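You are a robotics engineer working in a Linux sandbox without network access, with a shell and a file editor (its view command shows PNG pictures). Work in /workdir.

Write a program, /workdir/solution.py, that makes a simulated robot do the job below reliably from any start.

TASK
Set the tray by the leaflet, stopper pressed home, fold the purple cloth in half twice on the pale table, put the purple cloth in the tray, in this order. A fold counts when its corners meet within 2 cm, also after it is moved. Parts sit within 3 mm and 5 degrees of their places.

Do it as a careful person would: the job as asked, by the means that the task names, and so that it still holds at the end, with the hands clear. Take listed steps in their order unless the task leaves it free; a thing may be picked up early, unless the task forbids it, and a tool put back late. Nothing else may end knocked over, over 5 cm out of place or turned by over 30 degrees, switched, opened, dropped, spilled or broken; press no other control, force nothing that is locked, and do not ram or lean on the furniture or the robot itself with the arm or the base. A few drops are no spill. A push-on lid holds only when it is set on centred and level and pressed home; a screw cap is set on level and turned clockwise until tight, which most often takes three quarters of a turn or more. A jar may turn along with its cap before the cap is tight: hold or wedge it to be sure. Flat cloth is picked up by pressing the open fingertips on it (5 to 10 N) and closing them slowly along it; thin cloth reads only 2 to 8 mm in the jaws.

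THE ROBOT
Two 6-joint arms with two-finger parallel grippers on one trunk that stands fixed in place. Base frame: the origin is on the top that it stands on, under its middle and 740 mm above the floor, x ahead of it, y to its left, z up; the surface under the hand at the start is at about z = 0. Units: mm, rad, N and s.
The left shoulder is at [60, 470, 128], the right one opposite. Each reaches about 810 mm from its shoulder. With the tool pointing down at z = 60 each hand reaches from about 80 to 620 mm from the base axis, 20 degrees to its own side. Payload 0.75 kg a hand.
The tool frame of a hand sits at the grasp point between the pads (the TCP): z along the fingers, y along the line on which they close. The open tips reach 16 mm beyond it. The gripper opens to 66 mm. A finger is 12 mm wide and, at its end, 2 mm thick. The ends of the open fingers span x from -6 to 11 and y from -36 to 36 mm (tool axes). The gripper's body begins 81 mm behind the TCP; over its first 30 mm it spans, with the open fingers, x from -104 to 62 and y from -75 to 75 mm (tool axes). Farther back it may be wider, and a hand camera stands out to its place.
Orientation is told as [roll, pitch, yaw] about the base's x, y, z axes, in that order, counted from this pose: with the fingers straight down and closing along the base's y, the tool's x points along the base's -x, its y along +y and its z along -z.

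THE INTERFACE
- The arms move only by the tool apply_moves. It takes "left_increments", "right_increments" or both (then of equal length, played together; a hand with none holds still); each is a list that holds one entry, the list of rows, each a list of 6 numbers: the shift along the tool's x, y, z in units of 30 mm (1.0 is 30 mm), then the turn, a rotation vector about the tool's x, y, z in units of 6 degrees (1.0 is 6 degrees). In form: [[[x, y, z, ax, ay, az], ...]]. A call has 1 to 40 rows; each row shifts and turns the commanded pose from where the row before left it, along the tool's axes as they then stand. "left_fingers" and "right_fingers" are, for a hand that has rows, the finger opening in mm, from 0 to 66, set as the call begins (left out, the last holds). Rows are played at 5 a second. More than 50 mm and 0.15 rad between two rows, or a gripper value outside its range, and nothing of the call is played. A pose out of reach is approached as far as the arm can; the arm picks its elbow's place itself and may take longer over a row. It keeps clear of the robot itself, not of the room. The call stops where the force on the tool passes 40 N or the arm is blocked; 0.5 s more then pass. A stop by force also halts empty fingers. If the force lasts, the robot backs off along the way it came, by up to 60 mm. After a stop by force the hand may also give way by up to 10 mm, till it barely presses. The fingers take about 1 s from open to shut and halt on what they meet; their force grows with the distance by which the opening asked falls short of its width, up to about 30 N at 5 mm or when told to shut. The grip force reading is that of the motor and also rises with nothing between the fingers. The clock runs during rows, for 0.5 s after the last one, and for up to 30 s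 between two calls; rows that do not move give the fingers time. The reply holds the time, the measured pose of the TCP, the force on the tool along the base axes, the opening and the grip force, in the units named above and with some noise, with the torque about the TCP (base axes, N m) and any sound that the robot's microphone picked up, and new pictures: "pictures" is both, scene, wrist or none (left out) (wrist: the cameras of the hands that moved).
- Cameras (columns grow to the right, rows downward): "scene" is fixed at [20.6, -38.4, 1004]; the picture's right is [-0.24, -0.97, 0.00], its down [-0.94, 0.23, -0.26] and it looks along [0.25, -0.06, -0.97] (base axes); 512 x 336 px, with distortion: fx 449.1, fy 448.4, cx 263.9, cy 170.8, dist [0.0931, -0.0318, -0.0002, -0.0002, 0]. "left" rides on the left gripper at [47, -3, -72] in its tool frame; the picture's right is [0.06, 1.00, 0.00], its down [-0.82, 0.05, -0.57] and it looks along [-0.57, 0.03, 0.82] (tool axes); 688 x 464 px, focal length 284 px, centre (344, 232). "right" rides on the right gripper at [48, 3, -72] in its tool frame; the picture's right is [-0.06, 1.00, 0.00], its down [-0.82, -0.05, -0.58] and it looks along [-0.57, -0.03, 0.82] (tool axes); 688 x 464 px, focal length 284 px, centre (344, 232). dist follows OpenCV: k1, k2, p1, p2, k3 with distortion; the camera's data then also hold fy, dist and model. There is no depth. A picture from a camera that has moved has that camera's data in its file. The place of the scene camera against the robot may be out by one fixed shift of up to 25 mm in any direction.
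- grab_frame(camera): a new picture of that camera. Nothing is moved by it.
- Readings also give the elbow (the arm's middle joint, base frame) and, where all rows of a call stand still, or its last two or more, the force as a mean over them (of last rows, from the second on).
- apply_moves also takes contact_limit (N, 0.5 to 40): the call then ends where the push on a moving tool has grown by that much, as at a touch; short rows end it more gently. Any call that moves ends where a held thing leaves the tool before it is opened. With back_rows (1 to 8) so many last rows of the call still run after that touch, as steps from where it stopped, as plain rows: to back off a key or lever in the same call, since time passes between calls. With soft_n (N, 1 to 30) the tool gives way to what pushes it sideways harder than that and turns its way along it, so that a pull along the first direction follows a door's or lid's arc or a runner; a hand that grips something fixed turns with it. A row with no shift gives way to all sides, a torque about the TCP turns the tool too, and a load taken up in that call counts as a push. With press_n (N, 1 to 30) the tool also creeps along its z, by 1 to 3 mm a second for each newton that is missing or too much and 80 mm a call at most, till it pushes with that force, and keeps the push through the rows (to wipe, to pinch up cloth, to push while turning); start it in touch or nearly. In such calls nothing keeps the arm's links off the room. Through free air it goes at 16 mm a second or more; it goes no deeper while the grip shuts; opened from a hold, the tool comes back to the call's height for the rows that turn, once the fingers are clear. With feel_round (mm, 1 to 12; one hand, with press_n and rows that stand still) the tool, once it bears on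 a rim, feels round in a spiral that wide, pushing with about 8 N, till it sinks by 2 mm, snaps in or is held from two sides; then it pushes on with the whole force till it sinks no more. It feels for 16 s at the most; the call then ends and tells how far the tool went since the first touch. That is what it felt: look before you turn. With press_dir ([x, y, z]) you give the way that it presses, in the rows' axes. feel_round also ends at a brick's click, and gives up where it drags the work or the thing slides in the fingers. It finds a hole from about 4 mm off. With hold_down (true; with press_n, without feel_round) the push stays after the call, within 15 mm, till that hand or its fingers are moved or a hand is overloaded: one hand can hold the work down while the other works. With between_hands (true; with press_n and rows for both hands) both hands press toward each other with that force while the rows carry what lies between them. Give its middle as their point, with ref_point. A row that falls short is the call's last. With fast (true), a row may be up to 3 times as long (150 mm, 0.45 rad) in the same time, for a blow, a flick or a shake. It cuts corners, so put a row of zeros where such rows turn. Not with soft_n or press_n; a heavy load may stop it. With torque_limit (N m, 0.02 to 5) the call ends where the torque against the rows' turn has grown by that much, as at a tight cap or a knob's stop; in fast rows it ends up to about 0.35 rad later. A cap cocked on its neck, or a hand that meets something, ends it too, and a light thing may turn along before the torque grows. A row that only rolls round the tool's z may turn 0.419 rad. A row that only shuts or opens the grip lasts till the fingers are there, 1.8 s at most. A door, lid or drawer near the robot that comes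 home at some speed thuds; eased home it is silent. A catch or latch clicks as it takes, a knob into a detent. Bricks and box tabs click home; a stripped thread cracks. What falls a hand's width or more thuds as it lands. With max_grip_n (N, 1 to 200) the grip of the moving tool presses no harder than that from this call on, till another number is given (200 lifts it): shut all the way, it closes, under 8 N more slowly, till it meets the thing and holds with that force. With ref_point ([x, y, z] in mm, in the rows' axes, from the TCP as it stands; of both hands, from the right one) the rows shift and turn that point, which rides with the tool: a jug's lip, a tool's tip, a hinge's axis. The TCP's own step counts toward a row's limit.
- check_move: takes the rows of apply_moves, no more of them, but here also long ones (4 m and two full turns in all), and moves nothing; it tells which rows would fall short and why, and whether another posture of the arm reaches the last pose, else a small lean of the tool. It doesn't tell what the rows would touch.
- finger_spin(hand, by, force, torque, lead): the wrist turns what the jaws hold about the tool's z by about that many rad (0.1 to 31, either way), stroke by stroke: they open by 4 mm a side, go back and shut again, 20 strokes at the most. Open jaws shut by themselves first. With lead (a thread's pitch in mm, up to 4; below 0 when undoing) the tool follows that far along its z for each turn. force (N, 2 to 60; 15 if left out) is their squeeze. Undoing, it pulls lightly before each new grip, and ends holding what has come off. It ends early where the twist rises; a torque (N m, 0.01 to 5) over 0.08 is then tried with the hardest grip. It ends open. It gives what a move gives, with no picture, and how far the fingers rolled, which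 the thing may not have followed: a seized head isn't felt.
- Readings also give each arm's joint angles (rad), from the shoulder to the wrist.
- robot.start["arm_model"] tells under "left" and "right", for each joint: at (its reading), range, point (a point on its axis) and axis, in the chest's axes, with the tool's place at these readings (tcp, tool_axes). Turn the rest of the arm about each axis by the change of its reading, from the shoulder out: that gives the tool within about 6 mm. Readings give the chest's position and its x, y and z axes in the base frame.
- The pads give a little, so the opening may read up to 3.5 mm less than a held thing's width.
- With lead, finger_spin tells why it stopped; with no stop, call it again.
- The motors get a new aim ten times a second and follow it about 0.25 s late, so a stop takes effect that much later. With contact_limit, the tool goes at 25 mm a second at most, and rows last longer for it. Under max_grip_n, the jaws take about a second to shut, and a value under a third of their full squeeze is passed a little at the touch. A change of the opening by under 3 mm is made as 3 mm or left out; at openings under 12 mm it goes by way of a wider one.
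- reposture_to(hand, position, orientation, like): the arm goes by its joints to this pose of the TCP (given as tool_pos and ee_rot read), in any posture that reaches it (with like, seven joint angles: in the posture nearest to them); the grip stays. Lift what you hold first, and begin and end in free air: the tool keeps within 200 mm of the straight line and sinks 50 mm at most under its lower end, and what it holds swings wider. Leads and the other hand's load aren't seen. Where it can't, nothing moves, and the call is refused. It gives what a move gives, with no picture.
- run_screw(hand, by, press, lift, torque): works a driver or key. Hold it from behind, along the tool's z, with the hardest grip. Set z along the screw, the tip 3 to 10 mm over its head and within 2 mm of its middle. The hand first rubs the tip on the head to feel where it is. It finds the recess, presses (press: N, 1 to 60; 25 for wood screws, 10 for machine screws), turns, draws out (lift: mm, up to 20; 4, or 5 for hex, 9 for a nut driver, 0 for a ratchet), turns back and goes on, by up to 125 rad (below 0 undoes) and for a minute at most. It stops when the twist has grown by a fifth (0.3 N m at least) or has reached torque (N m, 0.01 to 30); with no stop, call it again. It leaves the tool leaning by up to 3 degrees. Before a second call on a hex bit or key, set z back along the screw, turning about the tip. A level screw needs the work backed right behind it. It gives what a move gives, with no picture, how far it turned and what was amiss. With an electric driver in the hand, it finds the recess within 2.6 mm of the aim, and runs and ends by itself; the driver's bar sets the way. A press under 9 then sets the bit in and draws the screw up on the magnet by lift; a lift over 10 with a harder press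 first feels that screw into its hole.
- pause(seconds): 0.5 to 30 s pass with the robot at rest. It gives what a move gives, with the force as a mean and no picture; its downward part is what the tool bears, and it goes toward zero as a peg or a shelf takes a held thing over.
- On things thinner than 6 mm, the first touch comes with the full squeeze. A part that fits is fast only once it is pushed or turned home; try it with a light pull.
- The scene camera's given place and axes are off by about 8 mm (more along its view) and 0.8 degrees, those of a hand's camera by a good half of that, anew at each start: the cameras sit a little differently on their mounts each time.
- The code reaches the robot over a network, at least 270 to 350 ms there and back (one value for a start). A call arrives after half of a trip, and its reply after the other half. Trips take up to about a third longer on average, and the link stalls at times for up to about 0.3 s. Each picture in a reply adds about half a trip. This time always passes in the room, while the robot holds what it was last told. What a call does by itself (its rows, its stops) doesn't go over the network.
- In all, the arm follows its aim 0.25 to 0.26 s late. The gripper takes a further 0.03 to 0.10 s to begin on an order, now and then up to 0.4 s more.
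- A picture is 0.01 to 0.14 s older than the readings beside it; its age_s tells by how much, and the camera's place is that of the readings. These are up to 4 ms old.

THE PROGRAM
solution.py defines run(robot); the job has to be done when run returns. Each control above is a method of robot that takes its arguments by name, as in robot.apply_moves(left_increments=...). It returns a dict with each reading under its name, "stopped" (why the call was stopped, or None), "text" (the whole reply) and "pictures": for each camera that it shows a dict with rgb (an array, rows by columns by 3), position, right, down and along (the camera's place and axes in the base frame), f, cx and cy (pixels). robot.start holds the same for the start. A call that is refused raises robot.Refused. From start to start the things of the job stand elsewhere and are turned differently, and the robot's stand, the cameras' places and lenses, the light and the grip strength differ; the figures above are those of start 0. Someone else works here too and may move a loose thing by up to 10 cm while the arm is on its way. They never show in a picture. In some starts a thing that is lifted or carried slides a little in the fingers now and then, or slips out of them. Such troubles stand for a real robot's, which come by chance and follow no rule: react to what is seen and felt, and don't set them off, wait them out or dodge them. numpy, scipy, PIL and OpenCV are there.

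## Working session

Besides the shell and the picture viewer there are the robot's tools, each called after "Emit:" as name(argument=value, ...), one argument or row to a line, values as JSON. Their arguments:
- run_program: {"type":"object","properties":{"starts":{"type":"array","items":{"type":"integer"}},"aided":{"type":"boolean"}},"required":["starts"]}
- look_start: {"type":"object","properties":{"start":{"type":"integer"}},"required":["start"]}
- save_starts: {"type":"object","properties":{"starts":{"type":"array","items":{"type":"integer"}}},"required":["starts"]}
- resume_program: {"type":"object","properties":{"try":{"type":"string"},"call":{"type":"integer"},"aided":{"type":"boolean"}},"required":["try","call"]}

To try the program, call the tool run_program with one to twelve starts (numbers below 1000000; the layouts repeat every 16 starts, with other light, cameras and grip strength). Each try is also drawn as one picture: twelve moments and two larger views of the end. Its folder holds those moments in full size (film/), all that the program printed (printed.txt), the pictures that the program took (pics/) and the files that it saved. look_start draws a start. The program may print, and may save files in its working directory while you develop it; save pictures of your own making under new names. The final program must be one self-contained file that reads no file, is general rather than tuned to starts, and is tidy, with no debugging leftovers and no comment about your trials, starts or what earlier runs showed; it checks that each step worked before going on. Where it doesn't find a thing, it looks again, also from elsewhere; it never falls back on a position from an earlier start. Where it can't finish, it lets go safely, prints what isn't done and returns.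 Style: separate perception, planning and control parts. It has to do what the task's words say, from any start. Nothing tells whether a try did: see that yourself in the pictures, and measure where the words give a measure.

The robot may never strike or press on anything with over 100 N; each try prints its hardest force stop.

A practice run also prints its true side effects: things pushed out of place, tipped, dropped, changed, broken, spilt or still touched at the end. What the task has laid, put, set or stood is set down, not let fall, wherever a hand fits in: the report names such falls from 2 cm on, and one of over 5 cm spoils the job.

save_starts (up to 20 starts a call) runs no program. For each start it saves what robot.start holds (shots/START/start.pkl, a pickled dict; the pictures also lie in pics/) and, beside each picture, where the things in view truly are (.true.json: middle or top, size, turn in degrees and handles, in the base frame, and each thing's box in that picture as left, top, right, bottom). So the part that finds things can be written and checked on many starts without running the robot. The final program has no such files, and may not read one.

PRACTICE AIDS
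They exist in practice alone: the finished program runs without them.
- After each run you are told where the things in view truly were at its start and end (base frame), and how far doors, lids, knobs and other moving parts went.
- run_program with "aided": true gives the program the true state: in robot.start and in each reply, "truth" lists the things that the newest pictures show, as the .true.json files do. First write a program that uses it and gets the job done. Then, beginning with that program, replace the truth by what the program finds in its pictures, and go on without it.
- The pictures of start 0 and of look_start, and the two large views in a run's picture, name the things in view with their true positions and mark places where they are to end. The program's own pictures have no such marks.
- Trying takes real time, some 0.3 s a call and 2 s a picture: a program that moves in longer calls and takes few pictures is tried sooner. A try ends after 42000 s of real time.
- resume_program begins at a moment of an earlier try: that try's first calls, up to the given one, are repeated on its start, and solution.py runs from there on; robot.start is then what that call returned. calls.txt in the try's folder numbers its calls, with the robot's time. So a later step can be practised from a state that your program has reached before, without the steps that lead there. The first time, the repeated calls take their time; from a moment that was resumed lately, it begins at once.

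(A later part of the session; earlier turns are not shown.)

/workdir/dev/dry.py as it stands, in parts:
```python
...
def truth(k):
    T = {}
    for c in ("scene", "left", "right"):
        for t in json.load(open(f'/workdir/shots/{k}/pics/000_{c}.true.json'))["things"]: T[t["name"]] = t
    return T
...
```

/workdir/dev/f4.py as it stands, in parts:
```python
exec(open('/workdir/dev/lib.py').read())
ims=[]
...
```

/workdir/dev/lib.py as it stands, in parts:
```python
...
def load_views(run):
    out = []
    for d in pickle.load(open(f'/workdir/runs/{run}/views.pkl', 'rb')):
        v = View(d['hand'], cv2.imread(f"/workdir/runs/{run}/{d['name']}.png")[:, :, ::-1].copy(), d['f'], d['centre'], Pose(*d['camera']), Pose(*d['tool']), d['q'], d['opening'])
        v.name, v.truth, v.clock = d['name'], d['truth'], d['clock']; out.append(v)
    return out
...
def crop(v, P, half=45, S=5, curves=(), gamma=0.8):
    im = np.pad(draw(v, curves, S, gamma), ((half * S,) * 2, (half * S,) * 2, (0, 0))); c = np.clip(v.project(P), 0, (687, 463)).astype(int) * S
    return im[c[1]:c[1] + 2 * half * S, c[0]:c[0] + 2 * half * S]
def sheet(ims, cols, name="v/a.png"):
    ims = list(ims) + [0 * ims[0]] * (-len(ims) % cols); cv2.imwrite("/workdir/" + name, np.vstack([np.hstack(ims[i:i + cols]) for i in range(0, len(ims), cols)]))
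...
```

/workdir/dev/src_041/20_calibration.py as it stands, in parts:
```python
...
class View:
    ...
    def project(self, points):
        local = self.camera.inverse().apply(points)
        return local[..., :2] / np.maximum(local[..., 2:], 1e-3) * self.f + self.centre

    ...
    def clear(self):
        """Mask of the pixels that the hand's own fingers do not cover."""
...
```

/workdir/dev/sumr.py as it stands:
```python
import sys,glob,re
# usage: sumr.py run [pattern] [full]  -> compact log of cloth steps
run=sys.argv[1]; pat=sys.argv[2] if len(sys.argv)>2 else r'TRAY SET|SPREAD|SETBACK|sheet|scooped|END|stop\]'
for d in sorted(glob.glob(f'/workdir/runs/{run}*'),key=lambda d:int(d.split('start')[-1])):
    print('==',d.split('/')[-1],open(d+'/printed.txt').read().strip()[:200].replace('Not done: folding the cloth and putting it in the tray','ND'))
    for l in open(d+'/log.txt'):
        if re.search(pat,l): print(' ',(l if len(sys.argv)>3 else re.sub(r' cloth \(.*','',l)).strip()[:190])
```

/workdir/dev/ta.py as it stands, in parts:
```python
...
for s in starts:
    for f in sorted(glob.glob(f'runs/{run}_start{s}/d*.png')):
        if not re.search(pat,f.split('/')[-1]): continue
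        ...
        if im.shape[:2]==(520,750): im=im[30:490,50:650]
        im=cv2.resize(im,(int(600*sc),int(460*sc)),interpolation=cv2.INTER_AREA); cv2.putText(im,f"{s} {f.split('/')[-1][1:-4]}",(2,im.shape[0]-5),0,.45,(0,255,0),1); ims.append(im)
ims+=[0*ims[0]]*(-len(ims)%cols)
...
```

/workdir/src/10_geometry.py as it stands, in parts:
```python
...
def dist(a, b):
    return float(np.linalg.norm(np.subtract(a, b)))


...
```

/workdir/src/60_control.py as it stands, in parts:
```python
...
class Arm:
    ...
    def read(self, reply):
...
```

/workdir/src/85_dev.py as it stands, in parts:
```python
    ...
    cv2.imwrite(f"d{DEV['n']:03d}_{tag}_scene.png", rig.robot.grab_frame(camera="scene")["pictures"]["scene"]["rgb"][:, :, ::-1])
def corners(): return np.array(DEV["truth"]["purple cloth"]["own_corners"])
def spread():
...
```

Emit:
run_program(
  starts=[33,36,38,39,41,42,45,46,48,53],
  aided=true,
)

```text
start 33: the simulator could not run this start; take another

start 36: the simulator could not run this start; take another

start 38: the simulator could not run this start; take another

start 39: the program ran to its end; ended at 3450 s after 753 calls; force stops 0; side effects: none; picture: runs/048_start39/film.png
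truly, at the start (base frame, mm): compress tray middle [285.0, -337.0, 11.0], turned -76.0 degrees; teal flask middle [334.0, 143.0, 36.0], turned 156.0 degrees; dipping bowl middle [170.0, 300.0, 29.0], turned 126.0 degrees; cork stopper middle [282.0, 287.0, 21.0], turned -84.0 degrees; purple cloth middle [329.0, 91.0, 20.0], its own corners [[357.0, 130.0, 1.0], [363.0, 2.0, 1.0], [303.0, 122.0, 20.0], [353.0, 172.0, 35.0]], 28% lying open; pale table top [285.0, -10.0, 0.0], turned -90.0 degrees; tray top [274.0, -293.0, 8.0], turned -76.0 degrees; small board middle [272.0, 286.0, 10.0], turned -84.0 degrees; leaflet middle [574.0, -13.0, 133.0], turned -91.0 degrees; yellow t-shirt middle [273.0, 495.0, 35.0], its own corners (two of the hem, then the upper outer ends) [[212.0, 493.0, 2.0], [270.0, 498.0, 1.0], [307.0, 402.0, 1.0], [230.0, 566.0, 1.0]], the middle of its top edge [357.0, 481.0, 2.0], 19% lying open
truly, at the end (base frame, mm): compress tray middle [288.0, -337.0, 11.0], turned -76.0 degrees; teal flask middle [468.0, -397.0, 17.0], turned -49.0 degrees; dipping bowl middle [170.0, 300.0, 29.0], turned 126.0 degrees; cork stopper middle [282.0, 287.0, 21.0], turned -84.0 degrees; purple cloth middle [373.0, -62.0, 27.0], its own corners [[361.0, -131.0, 1.0], [330.0, -93.0, 4.0], [357.0, -38.0, 1.0], [388.0, -29.0, 1.0]], 14% lying open; pale table top [285.0, -10.0, 0.0], turned -90.0 degrees; tray top [277.0, -294.0, 8.0], turned -76.0 degrees; yellow t-shirt middle [273.0, 495.0, 35.0], its own corners (two of the hem, then the upper outer ends) [[212.0, 493.0, 2.0], [270.0, 498.0, 1.0], [307.0, 402.0, 1.0], [230.0, 566.0, 1.0]], the middle of its top edge [357.0, 481.0, 2.0], 19% lying open; small board middle [272.0, 286.0, 10.0], turned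 -84.0 degrees
Not done: setting the tray and folding the cloth and putting it in the tray (the flask is not in its place).

start 41: the program ran to its end; ended at 1430 s after 544 calls; force stops 0; side effects: none; picture: runs/048_start41/film.png
truly, at the start (base frame, mm): compress tray middle [312.0, -330.0, 11.0], turned -82.0 degrees; teal flask middle [440.0, 89.0, 36.0], turned -48.0 degrees; dipping bowl middle [367.0, 196.0, 21.0], turned 93.0 degrees; cork stopper middle [360.0, 309.0, 21.0], turned -90.0 degrees; purple cloth middle [333.0, 76.0, 19.0], its own corners [[352.0, 116.0, 1.0], [363.0, -17.0, 1.0], [349.0, 108.0, 25.0], [283.0, 172.0, 2.0]], 22% lying open; pale table top [335.0, -10.0, 0.0], turned -90.0 degrees; tray top [306.0, -286.0, 8.0], turned -82.0 degrees; small board middle [350.0, 309.0, 10.0], turned -90.0 degrees; leaflet middle [617.0, -13.0, 133.0], turned -93.0 degrees; yellow t-shirt middle [323.0, 495.0, 35.0], its own corners (two of the hem, then the upper outer ends) [[262.0, 493.0, 2.0], [320.0, 498.0, 1.0], [357.0, 402.0, 1.0], [280.0, 566.0, 1.0]], the middle of its top edge [407.0, 481.0, 2.0], 19% lying open
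truly, at the end (base frame, mm): compress tray middle [315.0, -330.0, 11.0], turned -81.0 degrees; teal flask middle [382.0, -423.0, 44.0], turned 28.0 degrees; dipping bowl middle [286.0, -437.0, 29.0], turned -13.0 degrees; cork stopper middle [382.0, -423.0, 81.0], turned 107.0 degrees; purple cloth middle [287.0, 63.0, 6.0], its own corners [[444.0, 23.0, 6.0], [159.0, -21.0, 9.0], [160.0, -26.0, 12.0], [368.0, 136.0, 14.0]], 45% lying open; pale table top [335.0, -10.0, 0.0], turned -90.0 degrees; tray top [308.0, -285.0, 8.0], turned -81.0 degrees; yellow t-shirt middle [323.0, 495.0, 35.0], its own corners (two of the hem, then the upper outer ends) [[262.0, 493.0, 2.0], [320.0, 498.0, 1.0], [357.0, 402.0, 1.0], [280.0, 566.0, 1.0]], the middle of its top edge [407.0, 481.0, 2.0], 19% lying open; small board middle [350.0, 308.0, 10.0], turned -90.0 degrees
Not done: folding the cloth and putting it in the tray (the cloth is not folded twice and in the tray).

start 42: the program ran to its end; ended at 1379 s after 489 calls; force stops 0; side effects: none; picture: runs/048_start42/film.png
truly, at the start (base frame, mm): compress tray middle [357.0, -367.0, 11.0], turned -71.0 degrees; teal flask middle [387.0, 315.0, 44.0], turned -94.0 degrees; dipping bowl middle [319.0, 86.0, 21.0], turned -27.0 degrees; cork stopper middle [326.0, 250.0, 21.0], turned -77.0 degrees; purple cloth middle [381.0, -8.0, 21.0], its own corners [[395.0, 35.0, 3.0], [408.0, -83.0, 1.0], [328.0, 22.0, 43.0], [338.0, 103.0, 44.0]], 21% lying open; pale table top [335.0, -60.0, 0.0], turned -90.0 degrees; tray top [343.0, -324.0, 8.0], turned -71.0 degrees; small board middle [317.0, 247.0, 10.0], turned -77.0 degrees; leaflet middle [625.0, -62.0, 133.0], turned -92.0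 degrees; yellow t-shirt middle [324.0, 445.0, 35.0], its own corners (two of the hem, then the upper outer ends) [[263.0, 443.0, 2.0], [320.0, 448.0, 1.0], [357.0, 352.0, 1.0], [280.0, 516.0, 1.0]], the middle of its top edge [407.0, 431.0, 2.0], 19% lying open
truly, at the end (base frame, mm): compress tray middle [359.0, -366.0, 11.0], turned -71.0 degrees; teal flask middle [442.0, -446.0, 44.0], turned 162.0 degrees; dipping bowl middle [350.0, -477.0, 29.0], turned -87.0 degrees; cork stopper middle [442.0, -446.0, 81.0], turned 173.0 degrees; purple cloth middle [367.0, 106.0, 6.0], its own corners [[369.0, 246.0, 9.0], [466.0, 7.0, 14.0], [266.0, -62.0, 1.0], [273.0, 162.0, 3.0]], 65% lying open; pale table top [335.0, -60.0, 0.0], turned -90.0 degrees; tray top [345.0, -324.0, 8.0], turned -71.0 degrees; yellow t-shirt middle [324.0, 445.0, 35.0], its own corners (two of the hem, then the upper outer ends) [[263.0, 443.0, 2.0], [320.0, 448.0, 1.0], [357.0, 352.0, 1.0], [280.0, 516.0, 1.0]], the middle of its top edge [407.0, 431.0, 2.0], 19% lying open; small board middle [316.0, 248.0, 10.0], turned -77.0 degrees
Not done: folding the cloth and putting it in the tray (the cloth is not folded twice and in the tray).

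start 45: the program ran to its end; ended at 3205 s after 731 calls; force stops 0; side effects: none; picture: runs/048_start45/film.png
truly, at the start (base frame, mm): compress tray middle [343.0, -385.0, 11.0], turned -85.0 degrees; teal flask middle [389.0, -100.0, 36.0], turned -127.0 degrees; dipping bowl middle [417.0, 54.0, 21.0], turned -152.0 degrees; cork stopper middle [354.0, 245.0, 21.0], turned -88.0 degrees; purple cloth middle [362.0, -15.0, 20.0], its own corners [[383.0, 25.0, 1.0], [371.0, -79.0, 1.0], [313.0, 38.0, 23.0], [337.0, 105.0, 1.0]], 24% lying open; pale table top [335.0, -60.0, 0.0], turned -90.0 degrees; tray top [339.0, -340.0, 8.0], turned -85.0 degrees; leaflet middle [620.0, -60.0, 133.0], turned -90.0 degrees; small board middle [344.0, 244.0, 10.0], turned -88.0 degrees
truly, at the end (base frame, mm): compress tray middle [343.0, -385.0, 11.0], turned -85.0 degrees; teal flask middle [404.0, -482.0, 44.0], turned 114.0 degrees; dipping bowl middle [417.0, 54.0, 21.0], turned -152.0 degrees; cork stopper middle [134.0, -12.0, 11.0], turned 89.0 degrees; purple cloth middle [235.0, -135.0, 31.0], its own corners [[286.0, -137.0, 1.0], [190.0, -198.0, 1.0], [185.0, -92.0, 9.0], [266.0, -97.0, 1.0]], 17% lying open; pale table top [335.0, -60.0, 0.0], turned -90.0 degrees; tray top [339.0, -340.0, 8.0], turned -85.0 degrees; yellow t-shirt middle [323.0, 445.0, 35.0], its own corners (two of the hem, then the upper outer ends) [[262.0, 443.0, 2.0], [320.0, 448.0, 1.0], [357.0, 352.0, 1.0], [280.0, 516.0, 1.0]], the middle of its top edge [407.0, 431.0, 2.0], 19% lying open; small board middle [344.0, 245.0, 10.0], turned -88.0 degrees
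Not done: setting the tray and folding the cloth and putting it in the tray (the stopper is not in its place).

start 46: the program ran to its end; ended at 1244 s after 417 calls; force stops 0; side effects: none; picture: runs/048_start46/film.png
truly, at the start (base frame, mm): compress tray middle [312.0, -353.0, 11.0], turned -91.0 degrees; teal flask middle [415.0, 35.0, 36.0], turned -99.0 degrees; dipping bowl middle [291.0, 94.0, 21.0], turned -151.0 degrees; cork stopper middle [315.0, 234.0, 21.0], turned -88.0 degrees; purple cloth middle [311.0, -47.0, 20.0], its own corners [[336.0, -8.0, 2.0], [360.0, -130.0, 1.0], [275.0, -9.0, 20.0], [278.0, 51.0, 1.0]], 25% lying open; pale table top [285.0, -60.0, 0.0], turned -90.0 degrees; tray top [313.0, -308.0, 8.0], turned -91.0 degrees; leaflet middle [558.0, -69.0, 133.0], turned -93.0 degrees; small board middle [305.0, 233.0, 10.0], turned -88.0 degrees
truly, at the end (base frame, mm): compress tray middle [312.0, -353.0, 11.0], turned -91.0 degrees; teal flask middle [362.0, -457.0, 44.0], turned -142.0 degrees; dipping bowl middle [265.0, -454.0, 29.0], turned -151.0 degrees; cork stopper middle [362.0, -457.0, 81.0], turned 150.0 degrees; purple cloth middle [248.0, 26.0, 16.0], its own corners [[258.0, 87.0, 15.0], [219.0, 87.0, 8.0], [373.0, -12.0, 13.0], [166.0, 41.0, 1.0]], 20% lying open; pale table top [285.0, -60.0, 0.0], turned -90.0 degrees; tray top [313.0, -308.0, 8.0], turned -91.0 degrees; small board middle [304.0, 234.0, 10.0], turned -88.0 degrees
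Not done: folding the cloth and putting it in the tray (the cloth is not folded twice and in the tray).

start 48: the program ran to its end; ended at 1024 s after 370 calls; force stops 0; side effects: none; picture: runs/048_start48/film.png
truly, at the start (base frame, mm): compress tray middle [321.0, -365.0, 11.0], turned -94.0 degrees; teal flask middle [435.0, 15.0, 36.0], turned 173.0 degrees; dipping bowl middle [394.0, 180.0, 25.0], turned 92.0 degrees; cork stopper middle [317.0, 234.0, 21.0], turned -66.0 degrees; purple cloth middle [379.0, -24.0, 21.0], its own corners [[407.0, 13.0, 3.0], [388.0, -100.0, 1.0], [336.0, 37.0, 21.0], [369.0, 98.0, 2.0]], 22% lying open; pale table top [335.0, -60.0, 0.0], turned -90.0 degrees; tray top [324.0, -320.0, 8.0], turned -94.0 degrees; small board middle [308.0, 230.0, 10.0], turned -66.0 degrees; leaflet middle [593.0, -53.0, 133.0], turned -95.0 degrees; yellow t-shirt middle [323.0, 445.0, 35.0], its own corners (two of the hem, then the upper outer ends) [[262.0, 443.0, 2.0], [320.0, 448.0, 1.0], [357.0, 352.0, 1.0], [280.0, 516.0, 1.0]], the middle of its top edge [407.0, 431.0, 2.0], 19% lying open
truly, at the end (base frame, mm): compress tray middle [321.0, -365.0, 11.0], turned -94.0 degrees; teal flask middle [366.0, -471.0, 44.0], turned 133.0 degrees; dipping bowl middle [269.0, -464.0, 29.0], turned 4.0 degrees; cork stopper middle [366.0, -471.0, 81.0], turned -169.0 degrees; purple cloth middle [250.0, -190.0, 20.0], its own corners [[211.0, -331.0, 22.0], [294.0, -186.0, 1.0], [259.0, -5.0, 11.0], [234.0, -204.0, 10.0]], 31% lying open; pale table top [335.0, -60.0, 0.0], turned -90.0 degrees; tray top [324.0, -320.0, 8.0], turned -94.0 degrees; yellow t-shirt middle [323.0, 445.0, 35.0], its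 own corners (two of the hem, then the upper outer ends) [[262.0, 443.0, 2.0], [320.0, 448.0, 1.0], [357.0, 352.0, 1.0], [280.0, 516.0, 1.0]], the middle of its top edge [407.0, 431.0, 2.0], 19% lying open; small board middle [308.0, 230.0, 10.0], turned -66.0 degrees
Not done: folding the cloth and putting it in the tray (the cloth is not folded twice and in the tray).

start 53: the program ran to its end; ended at 1222 s after 437 calls; force stops 0; side effects: none; picture: runs/048_start53/film.png
truly, at the start (base frame, mm): compress tray middle [355.0, -409.0, 11.0], turned -110.0 degrees; teal flask middle [234.0, 309.0, 18.0], turned -9.0 degrees; dipping bowl middle [447.0, -65.0, 21.0], turned -150.0 degrees; cork stopper middle [305.0, 186.0, 21.0], turned -99.0 degrees; purple cloth middle [298.0, -55.0, 18.0], its own corners [[336.0, -20.0, 2.0], [343.0, -150.0, 1.0], [275.0, 8.0, 34.0], [270.0, 65.0, 4.0]], 24% lying open; pale table top [335.0, -110.0, 0.0], turned -90.0 degrees; tray top [370.0, -367.0, 8.0], turned -110.0 degrees; small board middle [296.0, 187.0, 10.0], turned -99.0 degrees; leaflet middle [620.0, -110.0, 133.0], turned -90.0 degrees; yellow t-shirt middle [323.0, 395.0, 34.0], its own corners (two of the hem, then the upper outer ends) [[262.0, 393.0, 2.0], [320.0, 398.0, 1.0], [357.0, 302.0, 1.0], [280.0, 466.0, 1.0]], the middle of its top edge [407.0, 381.0, 2.0], 19% lying open
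truly, at the end (base frame, mm): compress tray middle [355.0, -408.0, 11.0], turned -110.0 degrees; teal flask middle [370.0, -523.0, 44.0], turned 156.0 degrees; dipping bowl middle [278.0, -489.0, 29.0], turned 165.0 degrees; cork stopper middle [370.0, -523.0, 81.0], turned 111.0 degrees; purple cloth middle [341.0, -44.0, 5.0], its own corners [[293.0, 41.0, 1.0], [302.0, 40.0, 2.0], [296.0, 35.0, 1.0], [272.0, -5.0, 1.0]], 26% lying open; pale table top [335.0, -110.0, 0.0], turned -90.0 degrees; tray top [371.0, -366.0, 8.0], turned -110.0 degrees; yellow t-shirt middle [323.0, 395.0, 34.0], its own corners (two of the hem, then the upper outer ends) [[262.0, 393.0, 2.0], [320.0, 398.0, 1.0], [357.0, 302.0, 1.0], [280.0, 466.0, 1.0]], the middle of its top edge [407.0, 381.0, 2.0], 19% lying open; small board middle [296.0, 187.0, 10.0], turned -99.0 degrees
Not done: folding the cloth and putting it in the tray (the cloth is not folded twice and in the tray).
```

```bash
cd /workdir; for s in 41 42 46 48 53; do python3 dev/sumr.py 048_start$s 'TRAY SET|SPREAD|SETBACK|sheet|opened|tent|line |pair |scooped|stop\]|pinch \(left right'; done | cut -c1-150
```

```text
== 048_start41 ND (the cloth is not folded twice and in the tray).
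  95 t=213 SETBACK the flask cannot be taken
  282 t=628 TRAY SET [275 20.0]
  292 t=666 SPREAD 0 right [355 -20.6] True 15
  317 t=733 line right 384
  331 t=772 pair 244
  335 t=796 line left 355
  350 t=843 line right 324
  363 t=883 line left 337
  379 t=925 pair 265
  397 t=981 opened [290 7.0] [238 289] 5.72 0.707 [1.7 10.3 2.8 10.8] 4.88 3.29 1.82
  407 t=1009 pinch (left right) 44 (([0.3 -0.4 0.9] 13.5) ([-0.1 -0.4 -0.4] 20.3)) 8.4 (5.1 3.2) (1.6 2.2)
  416 t=1038 opened [304 34] [220 298] -2.71 0.675 [21.1 2.5 12.2 -0.9] 7.14 3.41 8.99
  428 t=1067 pinch (left right) 44 (([2.3 -2.7 0.8] 8.5) ([0.5 0.7 0.2] 8.9)) 8.4 (0 5.4) (0 1.9)
  443 t=1112 opened [305 0.7] [244 294] 8.01 0.68 [2.2 6.9 1.3 31] 4.33 2.45 1.59
  454 t=1142 pinch (left right) 44 (([-0.3 -1.0 0.0] 13.1) ([0.0 1.4 0.1] 9.9)) 8.6 (1.9 2.9) (1.9 1.9)
  463 t=1172 sheet 1 [275 35] [13.5 7.0] -1.43 0.684 [6.1 3.7 18.6 17.0] [1.9 3.1 10.1 6.5] TRUE pairs 20 31 max 313
  463 t=1172 SPREAD 1 left [422 109] True 12
  476 t=1218 line left 271
  492 t=1267 line right 334
  503 t=1306 pair 283
  521 t=1359 opened [303 34] [248 284] -11 0.543 [43 7.6 6.2 8.2] 4.53 5.13 5.16
  533 t=1390 pinch (left right) 44 (([1.3 -0.1 -0.3] 9.1) ([1.5 2.8 -0.1] 12.1)) 8.5 (7 5.1) (2.2 1.9)
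  542 t=1420 sheet 1 [283 51] [5.0 -14.5] 3.12 0.6 [8.6 -3.6 9.2 20.3] [6.1 5.5 12.1 6.1] TRUE pairs 6 136 max 288
== 048_start42 ND (the cloth is not folded twice and in the tray).
  175 t=398 TRAY SET [275 -10.0]
  185 t=432 SPREAD 0 right [355 -28.2] True 17
  198 t=484 line right 285
  214 t=531 line left 261
  228 t=575 line right 293
  242 t=615 line left 270
  256 t=659 line right 321
  268 t=699 line left 342
  282 t=741 pair 266
  299 t=790 opened [304 -7.7] [231 289] -6.58 0.847 [7.7 14.9 5.8 3.5] 3.14 3.37 2.38
  309 t=816 pinch (left right) 44 (([2.0 -1.2 2.0] 15.9) ([1.3 3.0 1.9] 15.9)) 8.3 (4.6 2.1) (1.9 2.1)
  318 t=844 opened [283 -12.1] [249 291] 0.716 0.868 [2.5 -0.4 21.3 3.0] 1.82 5.27 2.8
  328 t=871 pinch (left right) 44 (([0.1 -1.8 1.9] 8.9) ([1.0 2.2 2.0] 15.9)) 8.5 (2.9 6.7) (2.3 1.9)
  337 t=900 opened [280 -16.3] [247 291] 1.15 0.84 [0.3 12.9 15.8 6.0] 2.05 9.54 2.56
  347 t=927 pinch (left right) 44 (([1.1 -1.5 1.8] 11) ([-0.3 2.4 2.1] 15.4)) 8.3 (4.8 4.2) (1.9 1.9)
  356 t=956 opened [282 -9.8] [249 291] 0 0.878 [4.6 0.8 18.1 1.3] 2.38 2.51 2.65
  366 t=982 pinch (left right) 44 (([1.8 -1.6 1.8] 11.4) ([0.1 1.7 2.0] 18.1)) 8.3 (2.7 4.8) (2.1 1.9)
  375 t=1016 opened [279 -14.7] [250 292] 0.859 0.935 [0.1 13.7 0.2 5.0] 2.73 2.12 2.61
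  385 t=1044 pinch (left right) 44 (([1.1 -1.7 1.6] 8.9) ([0.8 1.6 2.0] 18)) 8.3 (4 5.7) (1.9 1.9)
  394 t=1071 opened [284 -10.0] [249 292] 0.859 0.911 [3.3 1.4 17.3 -0.6] 1.96 2.33 2.44
  403 t=1098 pinch (left right) 44 (([2.1 -1.6 1.9] 10.1) ([0.5 2.2 1.9] 11.8)) 8.4 (5 5.9) (1.9 1.9)
  412 t=1126 opened [283 -15.7] [251 292] 1.15 0.945 [0.4 13.9 1.6 5.0] 2.5 1.95 2.81
  421 t=1153 pinch (left right) 44 (([1.6 -0.6 1.9] 12.4) ([-0.1 1.5 1.8] 17.1)) 8.4 (5.5 1.9) (1.9 1.9)
  430 t=1182 SPREAD 1 left [162 134] True 14
  440 t=1223 line left 394
  451 t=1262 pair 273
  468 t=1312 opened [285 -5.8] [233 288] -1.58 0.808 [4.7 -0.3 17.3 0.3] 2.35 2.08 1.61
  478 t=1340 pinch (left right) 44 (([1.3 -1.4 1.9] 10) ([0.2 0.4 1.8] 15.2)) 8.4 (7.1 5.5) (1.9 1.7)
  487 t=1369 opened [348 116] [240 304] 13.4 0.394 [-6.2 96 2.4 9.7] 82.5 60.9 2.7
== 048_start46 ND (the cloth is not folded twice and in the tray).
  136 t=336 TRAY SET [265 -10.0]
  146 t=372 SPREAD 0 right [354 -129] True 19
  176 t=452 line right 323
  190 t=497 line left 368
  207 t=544 line right 372
  220 t=585 pair 256
  239 t=638 opened [285 -14.7] [222 287] -0.286 0.845 [1.2 1.2 5.6 3.9] 2.01 5.42 2.88
  250 t=666 pinch (left right) 44 (([0.2 -1.3 1.4] 6.4) ([2.3 2.0 1.2] 15.6)) 8.4 (1.8 3.8) (1.8 2.5)
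  259 t=695 sheet 1 [264 13.0] [3.0 0.5] 1 0.834 [6.3 6.6 8.3 3.2] [2.0 5.4 4.6 1.6] TRUE pairs 38 156 max 322
  269 t=730 tent 2.2
  279 t=757 sheet 1 [267 15.7] [-8.5 1.5] 2.58 0.625 [3.6 7.4 22.8 3.9] [6.2 4.9 16.3 4.2] TRUE pairs 36 144 max 315
  279 t=757 SPREAD 1 left [403 90] True 13
  291 t=800 line left 299
  304 t=843 line right 372
  318 t=888 line left 378
  335 t=938 line right 395
  349 t=979 line left 402
  361 t=1019 pair 210
  365 t=1044 line right 356
  376 t=1083 pair 249
  380 t=1107 line left 370
  392 t=1148 pair 217
  396 t=1172 line right 353
  407 t=1211 pair 229
  407 t=1211 SETBACK no two corners of the cloth can be found
== 048_start48 ND (the cloth is not folded twice and in the tray).
  163 t=349 TRAY SET [275 -35]
  173 t=385 SPREAD 0 left [369 93] True 14
  185 t=431 line left 363
  198 t=471 pair 277
  215 t=526 opened [274 -34] [239 290] 0 0.769 [4.0 2.8 1.8 2.5] 2.22 2.21 2.48
  223 t=549 pinch (left right) 44 (([1.4 -1.3 1.9] 8.3) ([1.0 0.1 1.5] 8.5)) 8.4 (5.8 4.2) (1.9 1.9)
  232 t=579 sheet 1 [275 -56] [5.5 -1.0] -0.286 0.762 [5.6 3.7 2.8 -1.2] [3.6 2.5 4.7 2.7] TRUE pairs 2 4 max 297
  244 t=618 tent 3.3
  256 t=659 sheet 2 [344 -56] [3.5 8.0] -4.71 0.755 [7.6 2.7 6.0 13.7] [2.9 2.3 8.6 3.3] TRUE pairs 1 10 max 22
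  256 t=659 SPREAD 1 left [281 25.0] True 11
  268 t=701 line left 366
  283 t=745 line right 368
  297 t=791 line left 270
  311 t=834 line right 289
  324 t=876 line left 334
  340 t=921 line right 317
  353 t=964 line left 312
  365 t=1008 line right 353
  369 t=1019 SETBACK there is no place to pinch the cloth
== 048_start53 ND (the cloth is not folded twice and in the tray).
  9 t=29 SETBACK the flask cannot be taken
  173 t=433 TRAY SET [275 -55]
  183 t=469 SPREAD 0 left [281 57] True 14
  204 t=529 line left 368
  217 t=571 pair 276
  233 t=619 opened [294 -65] [237 294] 5.14 0.876 [1.9 1.1 7.7 4.7] 2.96 2.14 1.35
  245 t=648 pinch (left right) 44 (([0.7 -0.6 -0.5] 11.2) ([1.8 0.8 -0.8] 11.2)) 8.4 (1.8 4.2) (1.8 1.8)
  254 t=678 sheet 1 [272 -78] [7.0 1.0] 1.58 0.894 [6.2 4.1 0.9 -1.4] [3.6 2.2 2.4 2.6] TRUE pairs 1 2 max 294
  265 t=714 tent 2.1
  277 t=754 sheet 2 [313 -61] [7.5 5.5] -1.72 0.858 [3.3 2.2 11.2 10.3] [1.8 2.2 5.5 1.9] TRUE pairs 4 12 max 23
  277 t=754 SPREAD 1 left [390 8.0] True 13
  292 t=801 line left 209
  321 t=877 line right 195
  335 t=918 line left 297
  352 t=967 line right 379
  374 t=1026 pair 272
  390 t=1076 opened [299 -55] [237 292] -2.71 0.782 [-0.5 2.5 1.9 6.5] 2.25 2.78 1.93
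  402 t=1106 pinch (left right) 44 (([0.2 -1.1 -0.8] 8.4) ([1.2 2.3 -0.8] 7.7)) 8.4 (2.1 2.4) (2.1 2.4)
  411 t=1136 sheet 1 [273 -77] [6.0 -2.0] 2.44 0.835 [3.5 6.4 -1.9 0.4] [2.8 1.6 3.2 2.3] TRUE pairs 4 8 max 294
  423 t=1172 tent 2.4
  435 t=1212 sheet 2 [342 -43] [13.0 7.0] -7.29 0.629 [19.5 20.3 10.4 6.3] [9.1 9.7 9.8 4.9] TRUE pairs 7 8 max 54
```

```bash
cd /workdir && cat > dev/tb.py <<'E'
import sys,glob,cv2,numpy as np,re
# usage: tb.py run starts cols scale regex : T pictures cropped round the cloth
run,starts,cols,sc,pat=sys.argv[1],sys.argv[2].split(','),int(sys.argv[3]),float(sys.argv[4]),sys.argv[5]; H=int(sys.argv[6]) if len(sys.argv)>6 else 170
ims=[]
for s in starts:
    for f in sorted(glob.glob(f'runs/{run}_start{s}/d*.png'),key=lambda f:int(f.split('/')[-1][1:].split('_')[0])):
        if not re.search(pat,f.split('/')[-1]): continue
        im=cv2.imread(f); m=np.argwhere((im[20:,30:]==(0,255,255)).all(-1))+(20,30); c=((m.max(0)+m.min(0))//2) if len(m) else (260,375)
        im=np.pad(im,((H,H),(H,H),(0,0)))[c[0]:c[0]+2*H,c[1]:c[1]+2*H]
        im=cv2.resize(im,None,fx=sc,fy=sc,interpolation=cv2.INTER_AREA); cv2.putText(im,f"{s} {f.split('/')[-1][1:-4]}",(2,im.shape[0]-4),0,.4,(0,255,0),1); ims.append(im)
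ims+=[0*ims[0]]*(-len(ims)%cols)
cv2.imwrite('v/a.png',np.vstack([np.hstack(ims[i:i+cols]) for i in range(0,len(ims),cols)]))
E
python3 dev/tb.py 048 41,42,46,48,53 7 0.68 Tover
```

```text
(no output)
```

View /workdir/v/a.png

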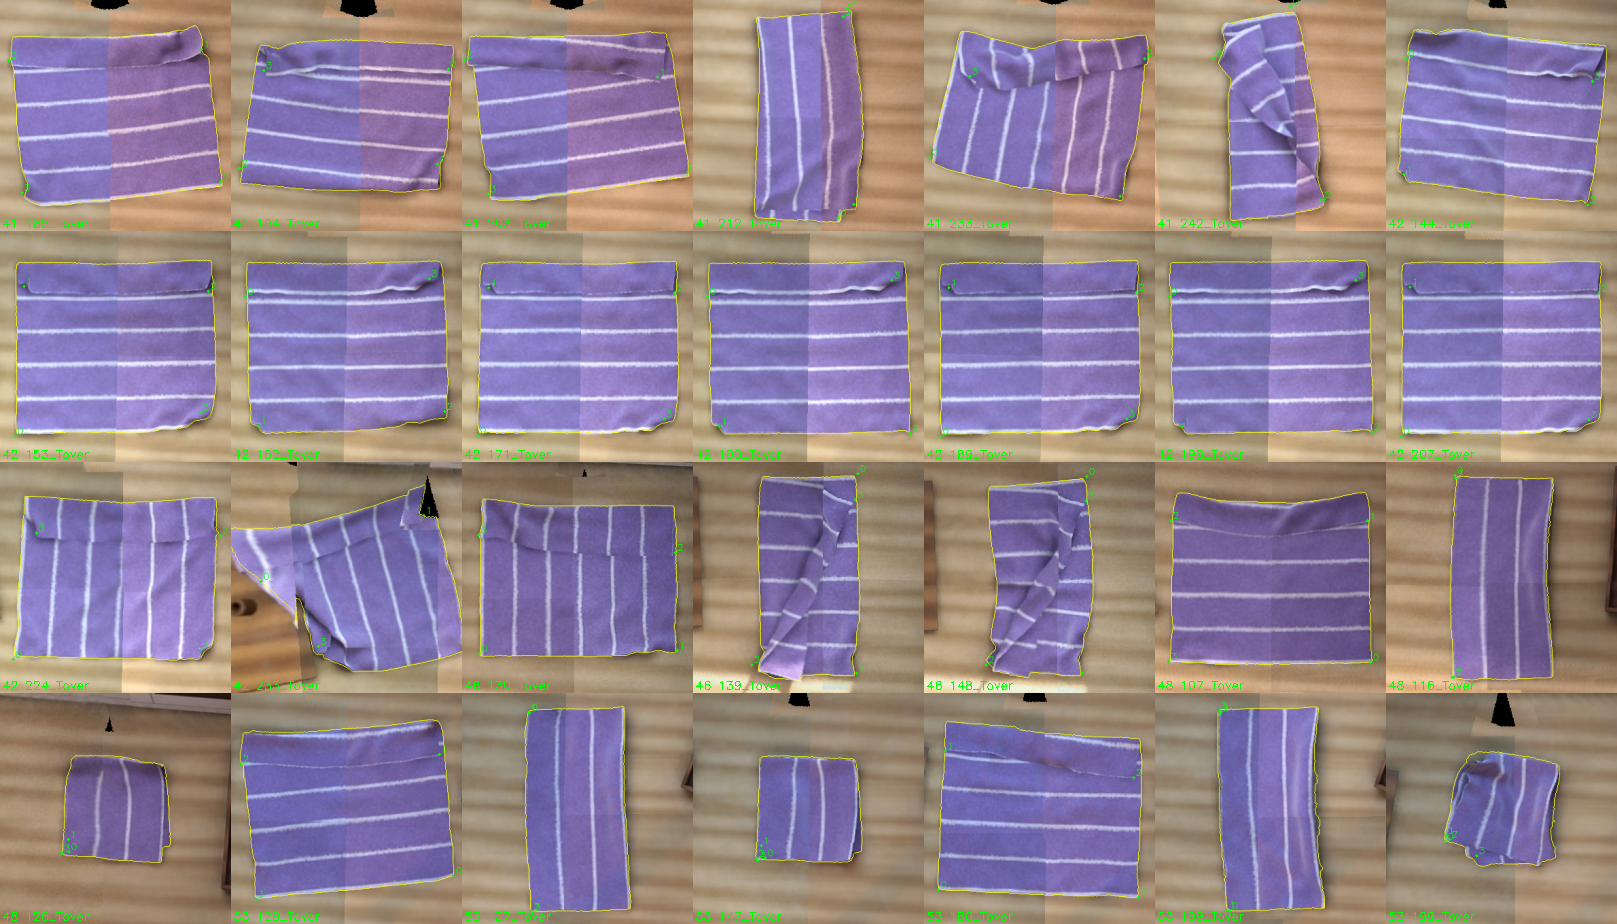

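```bash
cd /workdir && for s in 48 53; do grep -h "tent\|hung 2\|laid 2\|holding ((left.*right" runs/048_start$s/log.txt | grep -A4 tent | cut -c1-140; grep -h -B1 "sheet 2" runs/048_start$s/log.txt | grep overview | cut -c1-120;  grep -h -B1 "tent" runs/048_start$s/log.txt | grep pinch; done; sed -n '/SPREAD 0/,/opened/p' runs/048_start42/log.txt | grep "pinch\|line\|pair\|hung" | cut -c1-140
cat > dev/f5.py <<'E'
exec(open('/workdir/dev/lib.py').read())
ims=[]
for run,k,t0,t1 in eval(sys.argv[1]):
    vs=[v for v in load_views(run) if t0<=v.clock<=t1 and 'survey' not in v.name]
    c=lambda v:np.array(v.truth['purple cloth']['own_corners'][k],float)
    def vis(v):
        p=v.project(c(v)).astype(int); return 20<p[0]<668 and 20<p[1]<444 and v.clear[p[1],p[0]]
    vs=sorted(sorted([v for v in vs if vis(v)],key=lambda v:dist(v.camera.p,c(v)))[:int(sys.argv[2])],key=lambda v:v.clock)
    for v in vs:
        im=crop(v,c(v),65,2,[np.array([c(v)])]).copy(); cv2.putText(im,f"{run[-2:]} c{k} t{v.clock:.0f}",(2,12),0,.45,(0,255,0),1); ims.append(im)
sheet(ims,6)
E
python3 dev/f5.py "[('048_start42',3,430,800),('048_start42',1,430,800),('048_start42',3,800,1400)]" 6
```

```text
244 t=618 tent 3.3 cloth (415 -2 4) (410 -3 5) (144 -6 2) (143 -3 1) open 0.44 top 57
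248 t=631 holding ((left 3.1 30) (right 3.3 9.9))
248 t=631 hung 2 [192 -5.8 171] cloth (188 17 44) (189 9 48) (148 14 53) (166 13 42) open 0.08 top 189
250 t=637 holding ((left 3.1 29.9) (right 3.3 9.8))
250 t=637 laid 2 [368 -10.4 12.8] cloth (255 10 1) (272 9 1) (255 21 2) (255 19 1) open 0.24 top 34
256 t=659 overview cloth (281 15 1) (299 16 1) (279 26 2) (279 25 1) open 0.25 top 29
242 t=616 pinch (right) 50 (([0.4 1.3 3.4] 7.7)) 8.3 (3.4) (3.3)
265 t=714 tent 2.1 cloth (401 -27 6) (400 -25 7) (139 -33 1) (138 -34 1) open 0.43 top 61
269 t=726 holding ((left 3.1 29.1) (right 2.1 28.7))
269 t=726 hung 2 [190 -4.2 172] cloth (172 5 48) (201 19 62) (136 11 57) (150 15 50) open 0.09 top 193
271 t=732 holding ((left 3.1 29) (right 2.1 28.7))
271 t=732 laid 2 [367 -4.8 9.2] cloth (242 4 1) (259 9 1) (241 19 1) (238 16 1) open 0.23 top 33
--
423 t=1172 tent 2.4 cloth (133 -41 1) (138 -38 2) (404 -29 9) (410 -26 2) open 0.44 top 60
427 t=1184 holding ((left 2.8 28.3) (right 2.4 28.5))
427 t=1184 hung 2 [192 -4.4 171] cloth (225 9 60) (200 27 69) (235 12 56) (221 -10 25) open 0.09 top 190
429 t=1190 holding ((left 3.1 29.3) (right 2.4 29))
429 t=1190 laid 2 [365 -7.4 10.5] cloth (269 41 1) (279 39 2) (272 34 1) (249 -8 1) open 0.24 top 33
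277 t=754 overview cloth (241 4 1) (259 10 1) (240 17 2) (237 15 1) open 0.26 top 18
435 t=1212 overview cloth (293 41 1) (302 40 2) (296 35 1) (272 -5 1) open 0.26 top 31
263 t=712 pinch (right) 50 (([0.8 0.6 1.0] 7.6)) 8.4 (5.2) (2.1)
421 t=1169 pinch (right) 50 (([1.5 0.0 1.0] 8.4)) 5.3 (2.4) (2.4)
194 t=460 pinch (right) 40 (([2.2 1.4 1.8] 12)) 8 (2.9) (2.5)
198 t=484 line right 285 cloth (227 -92 1) (301 -120 1) (242 -315 49) (241 -299 51) open 0.27 top 74
211 t=514 pinch (left) 40 (([-0.6 -1.3 1.6] 3.4)) 8.2 (3.6) (2.9)
214 t=531 line left 261 cloth (257 189 12) (266 257 9) (249 62 8) (275 68 14) open 0.3 top 71
225 t=558 pinch (right) 40 (([-0.2 0.9 2.9] 6.9)) 8.2 (4.2) (2.3)
228 t=575 line right 293 cloth (255 -129 1) (199 -79 9) (247 -310 47) (273 -302 24) open 0.29 top 64
239 t=598 pinch (left) 40 (([1.7 -1.1 2.0] 11.8)) 4.9 (2.1) (2.1)
242 t=615 line left 270 cloth (237 220 9) (230 260 9) (209 84 1) (270 64 1) open 0.3 top 60
253 t=642 pinch (right) 40 (([-0.8 1.7 4.5] 2.9)) 8.1 (3.1) (1.7)
256 t=659 line right 321 cloth (241 -148 8) (220 -23 1) (230 -149 9) (253 -298 30) open 0.42 top 70
265 t=682 pinch (left) 40 (([1.3 -1.9 1.3] 13)) 8.3 (2.5) (2.1)
268 t=699 line left 342 cloth (249 80 1) (250 293 39) (231 155 5) (240 -7 5) open 0.42 top 59
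277 t=720 pinch (right) 40 (([0.6 2.7 2.5] 12.2)) 8.4 (2.5) (2.1)
282 t=741 pair 266 cloth (177 -10 10) (403 138 5) (255 -36 12) (398 -137 31) open 0.51 top 58
290 t=756 pinch (left) 40 (([1.7 -1.0 1.9] 8.8)) 3.9 (1.9) (1.9)
291 t=765 hung 0 [83 125 287] cloth (59 136 266) (64 110 70) (75 -149 58) (83 -140 250) open 0.1 top 300
```

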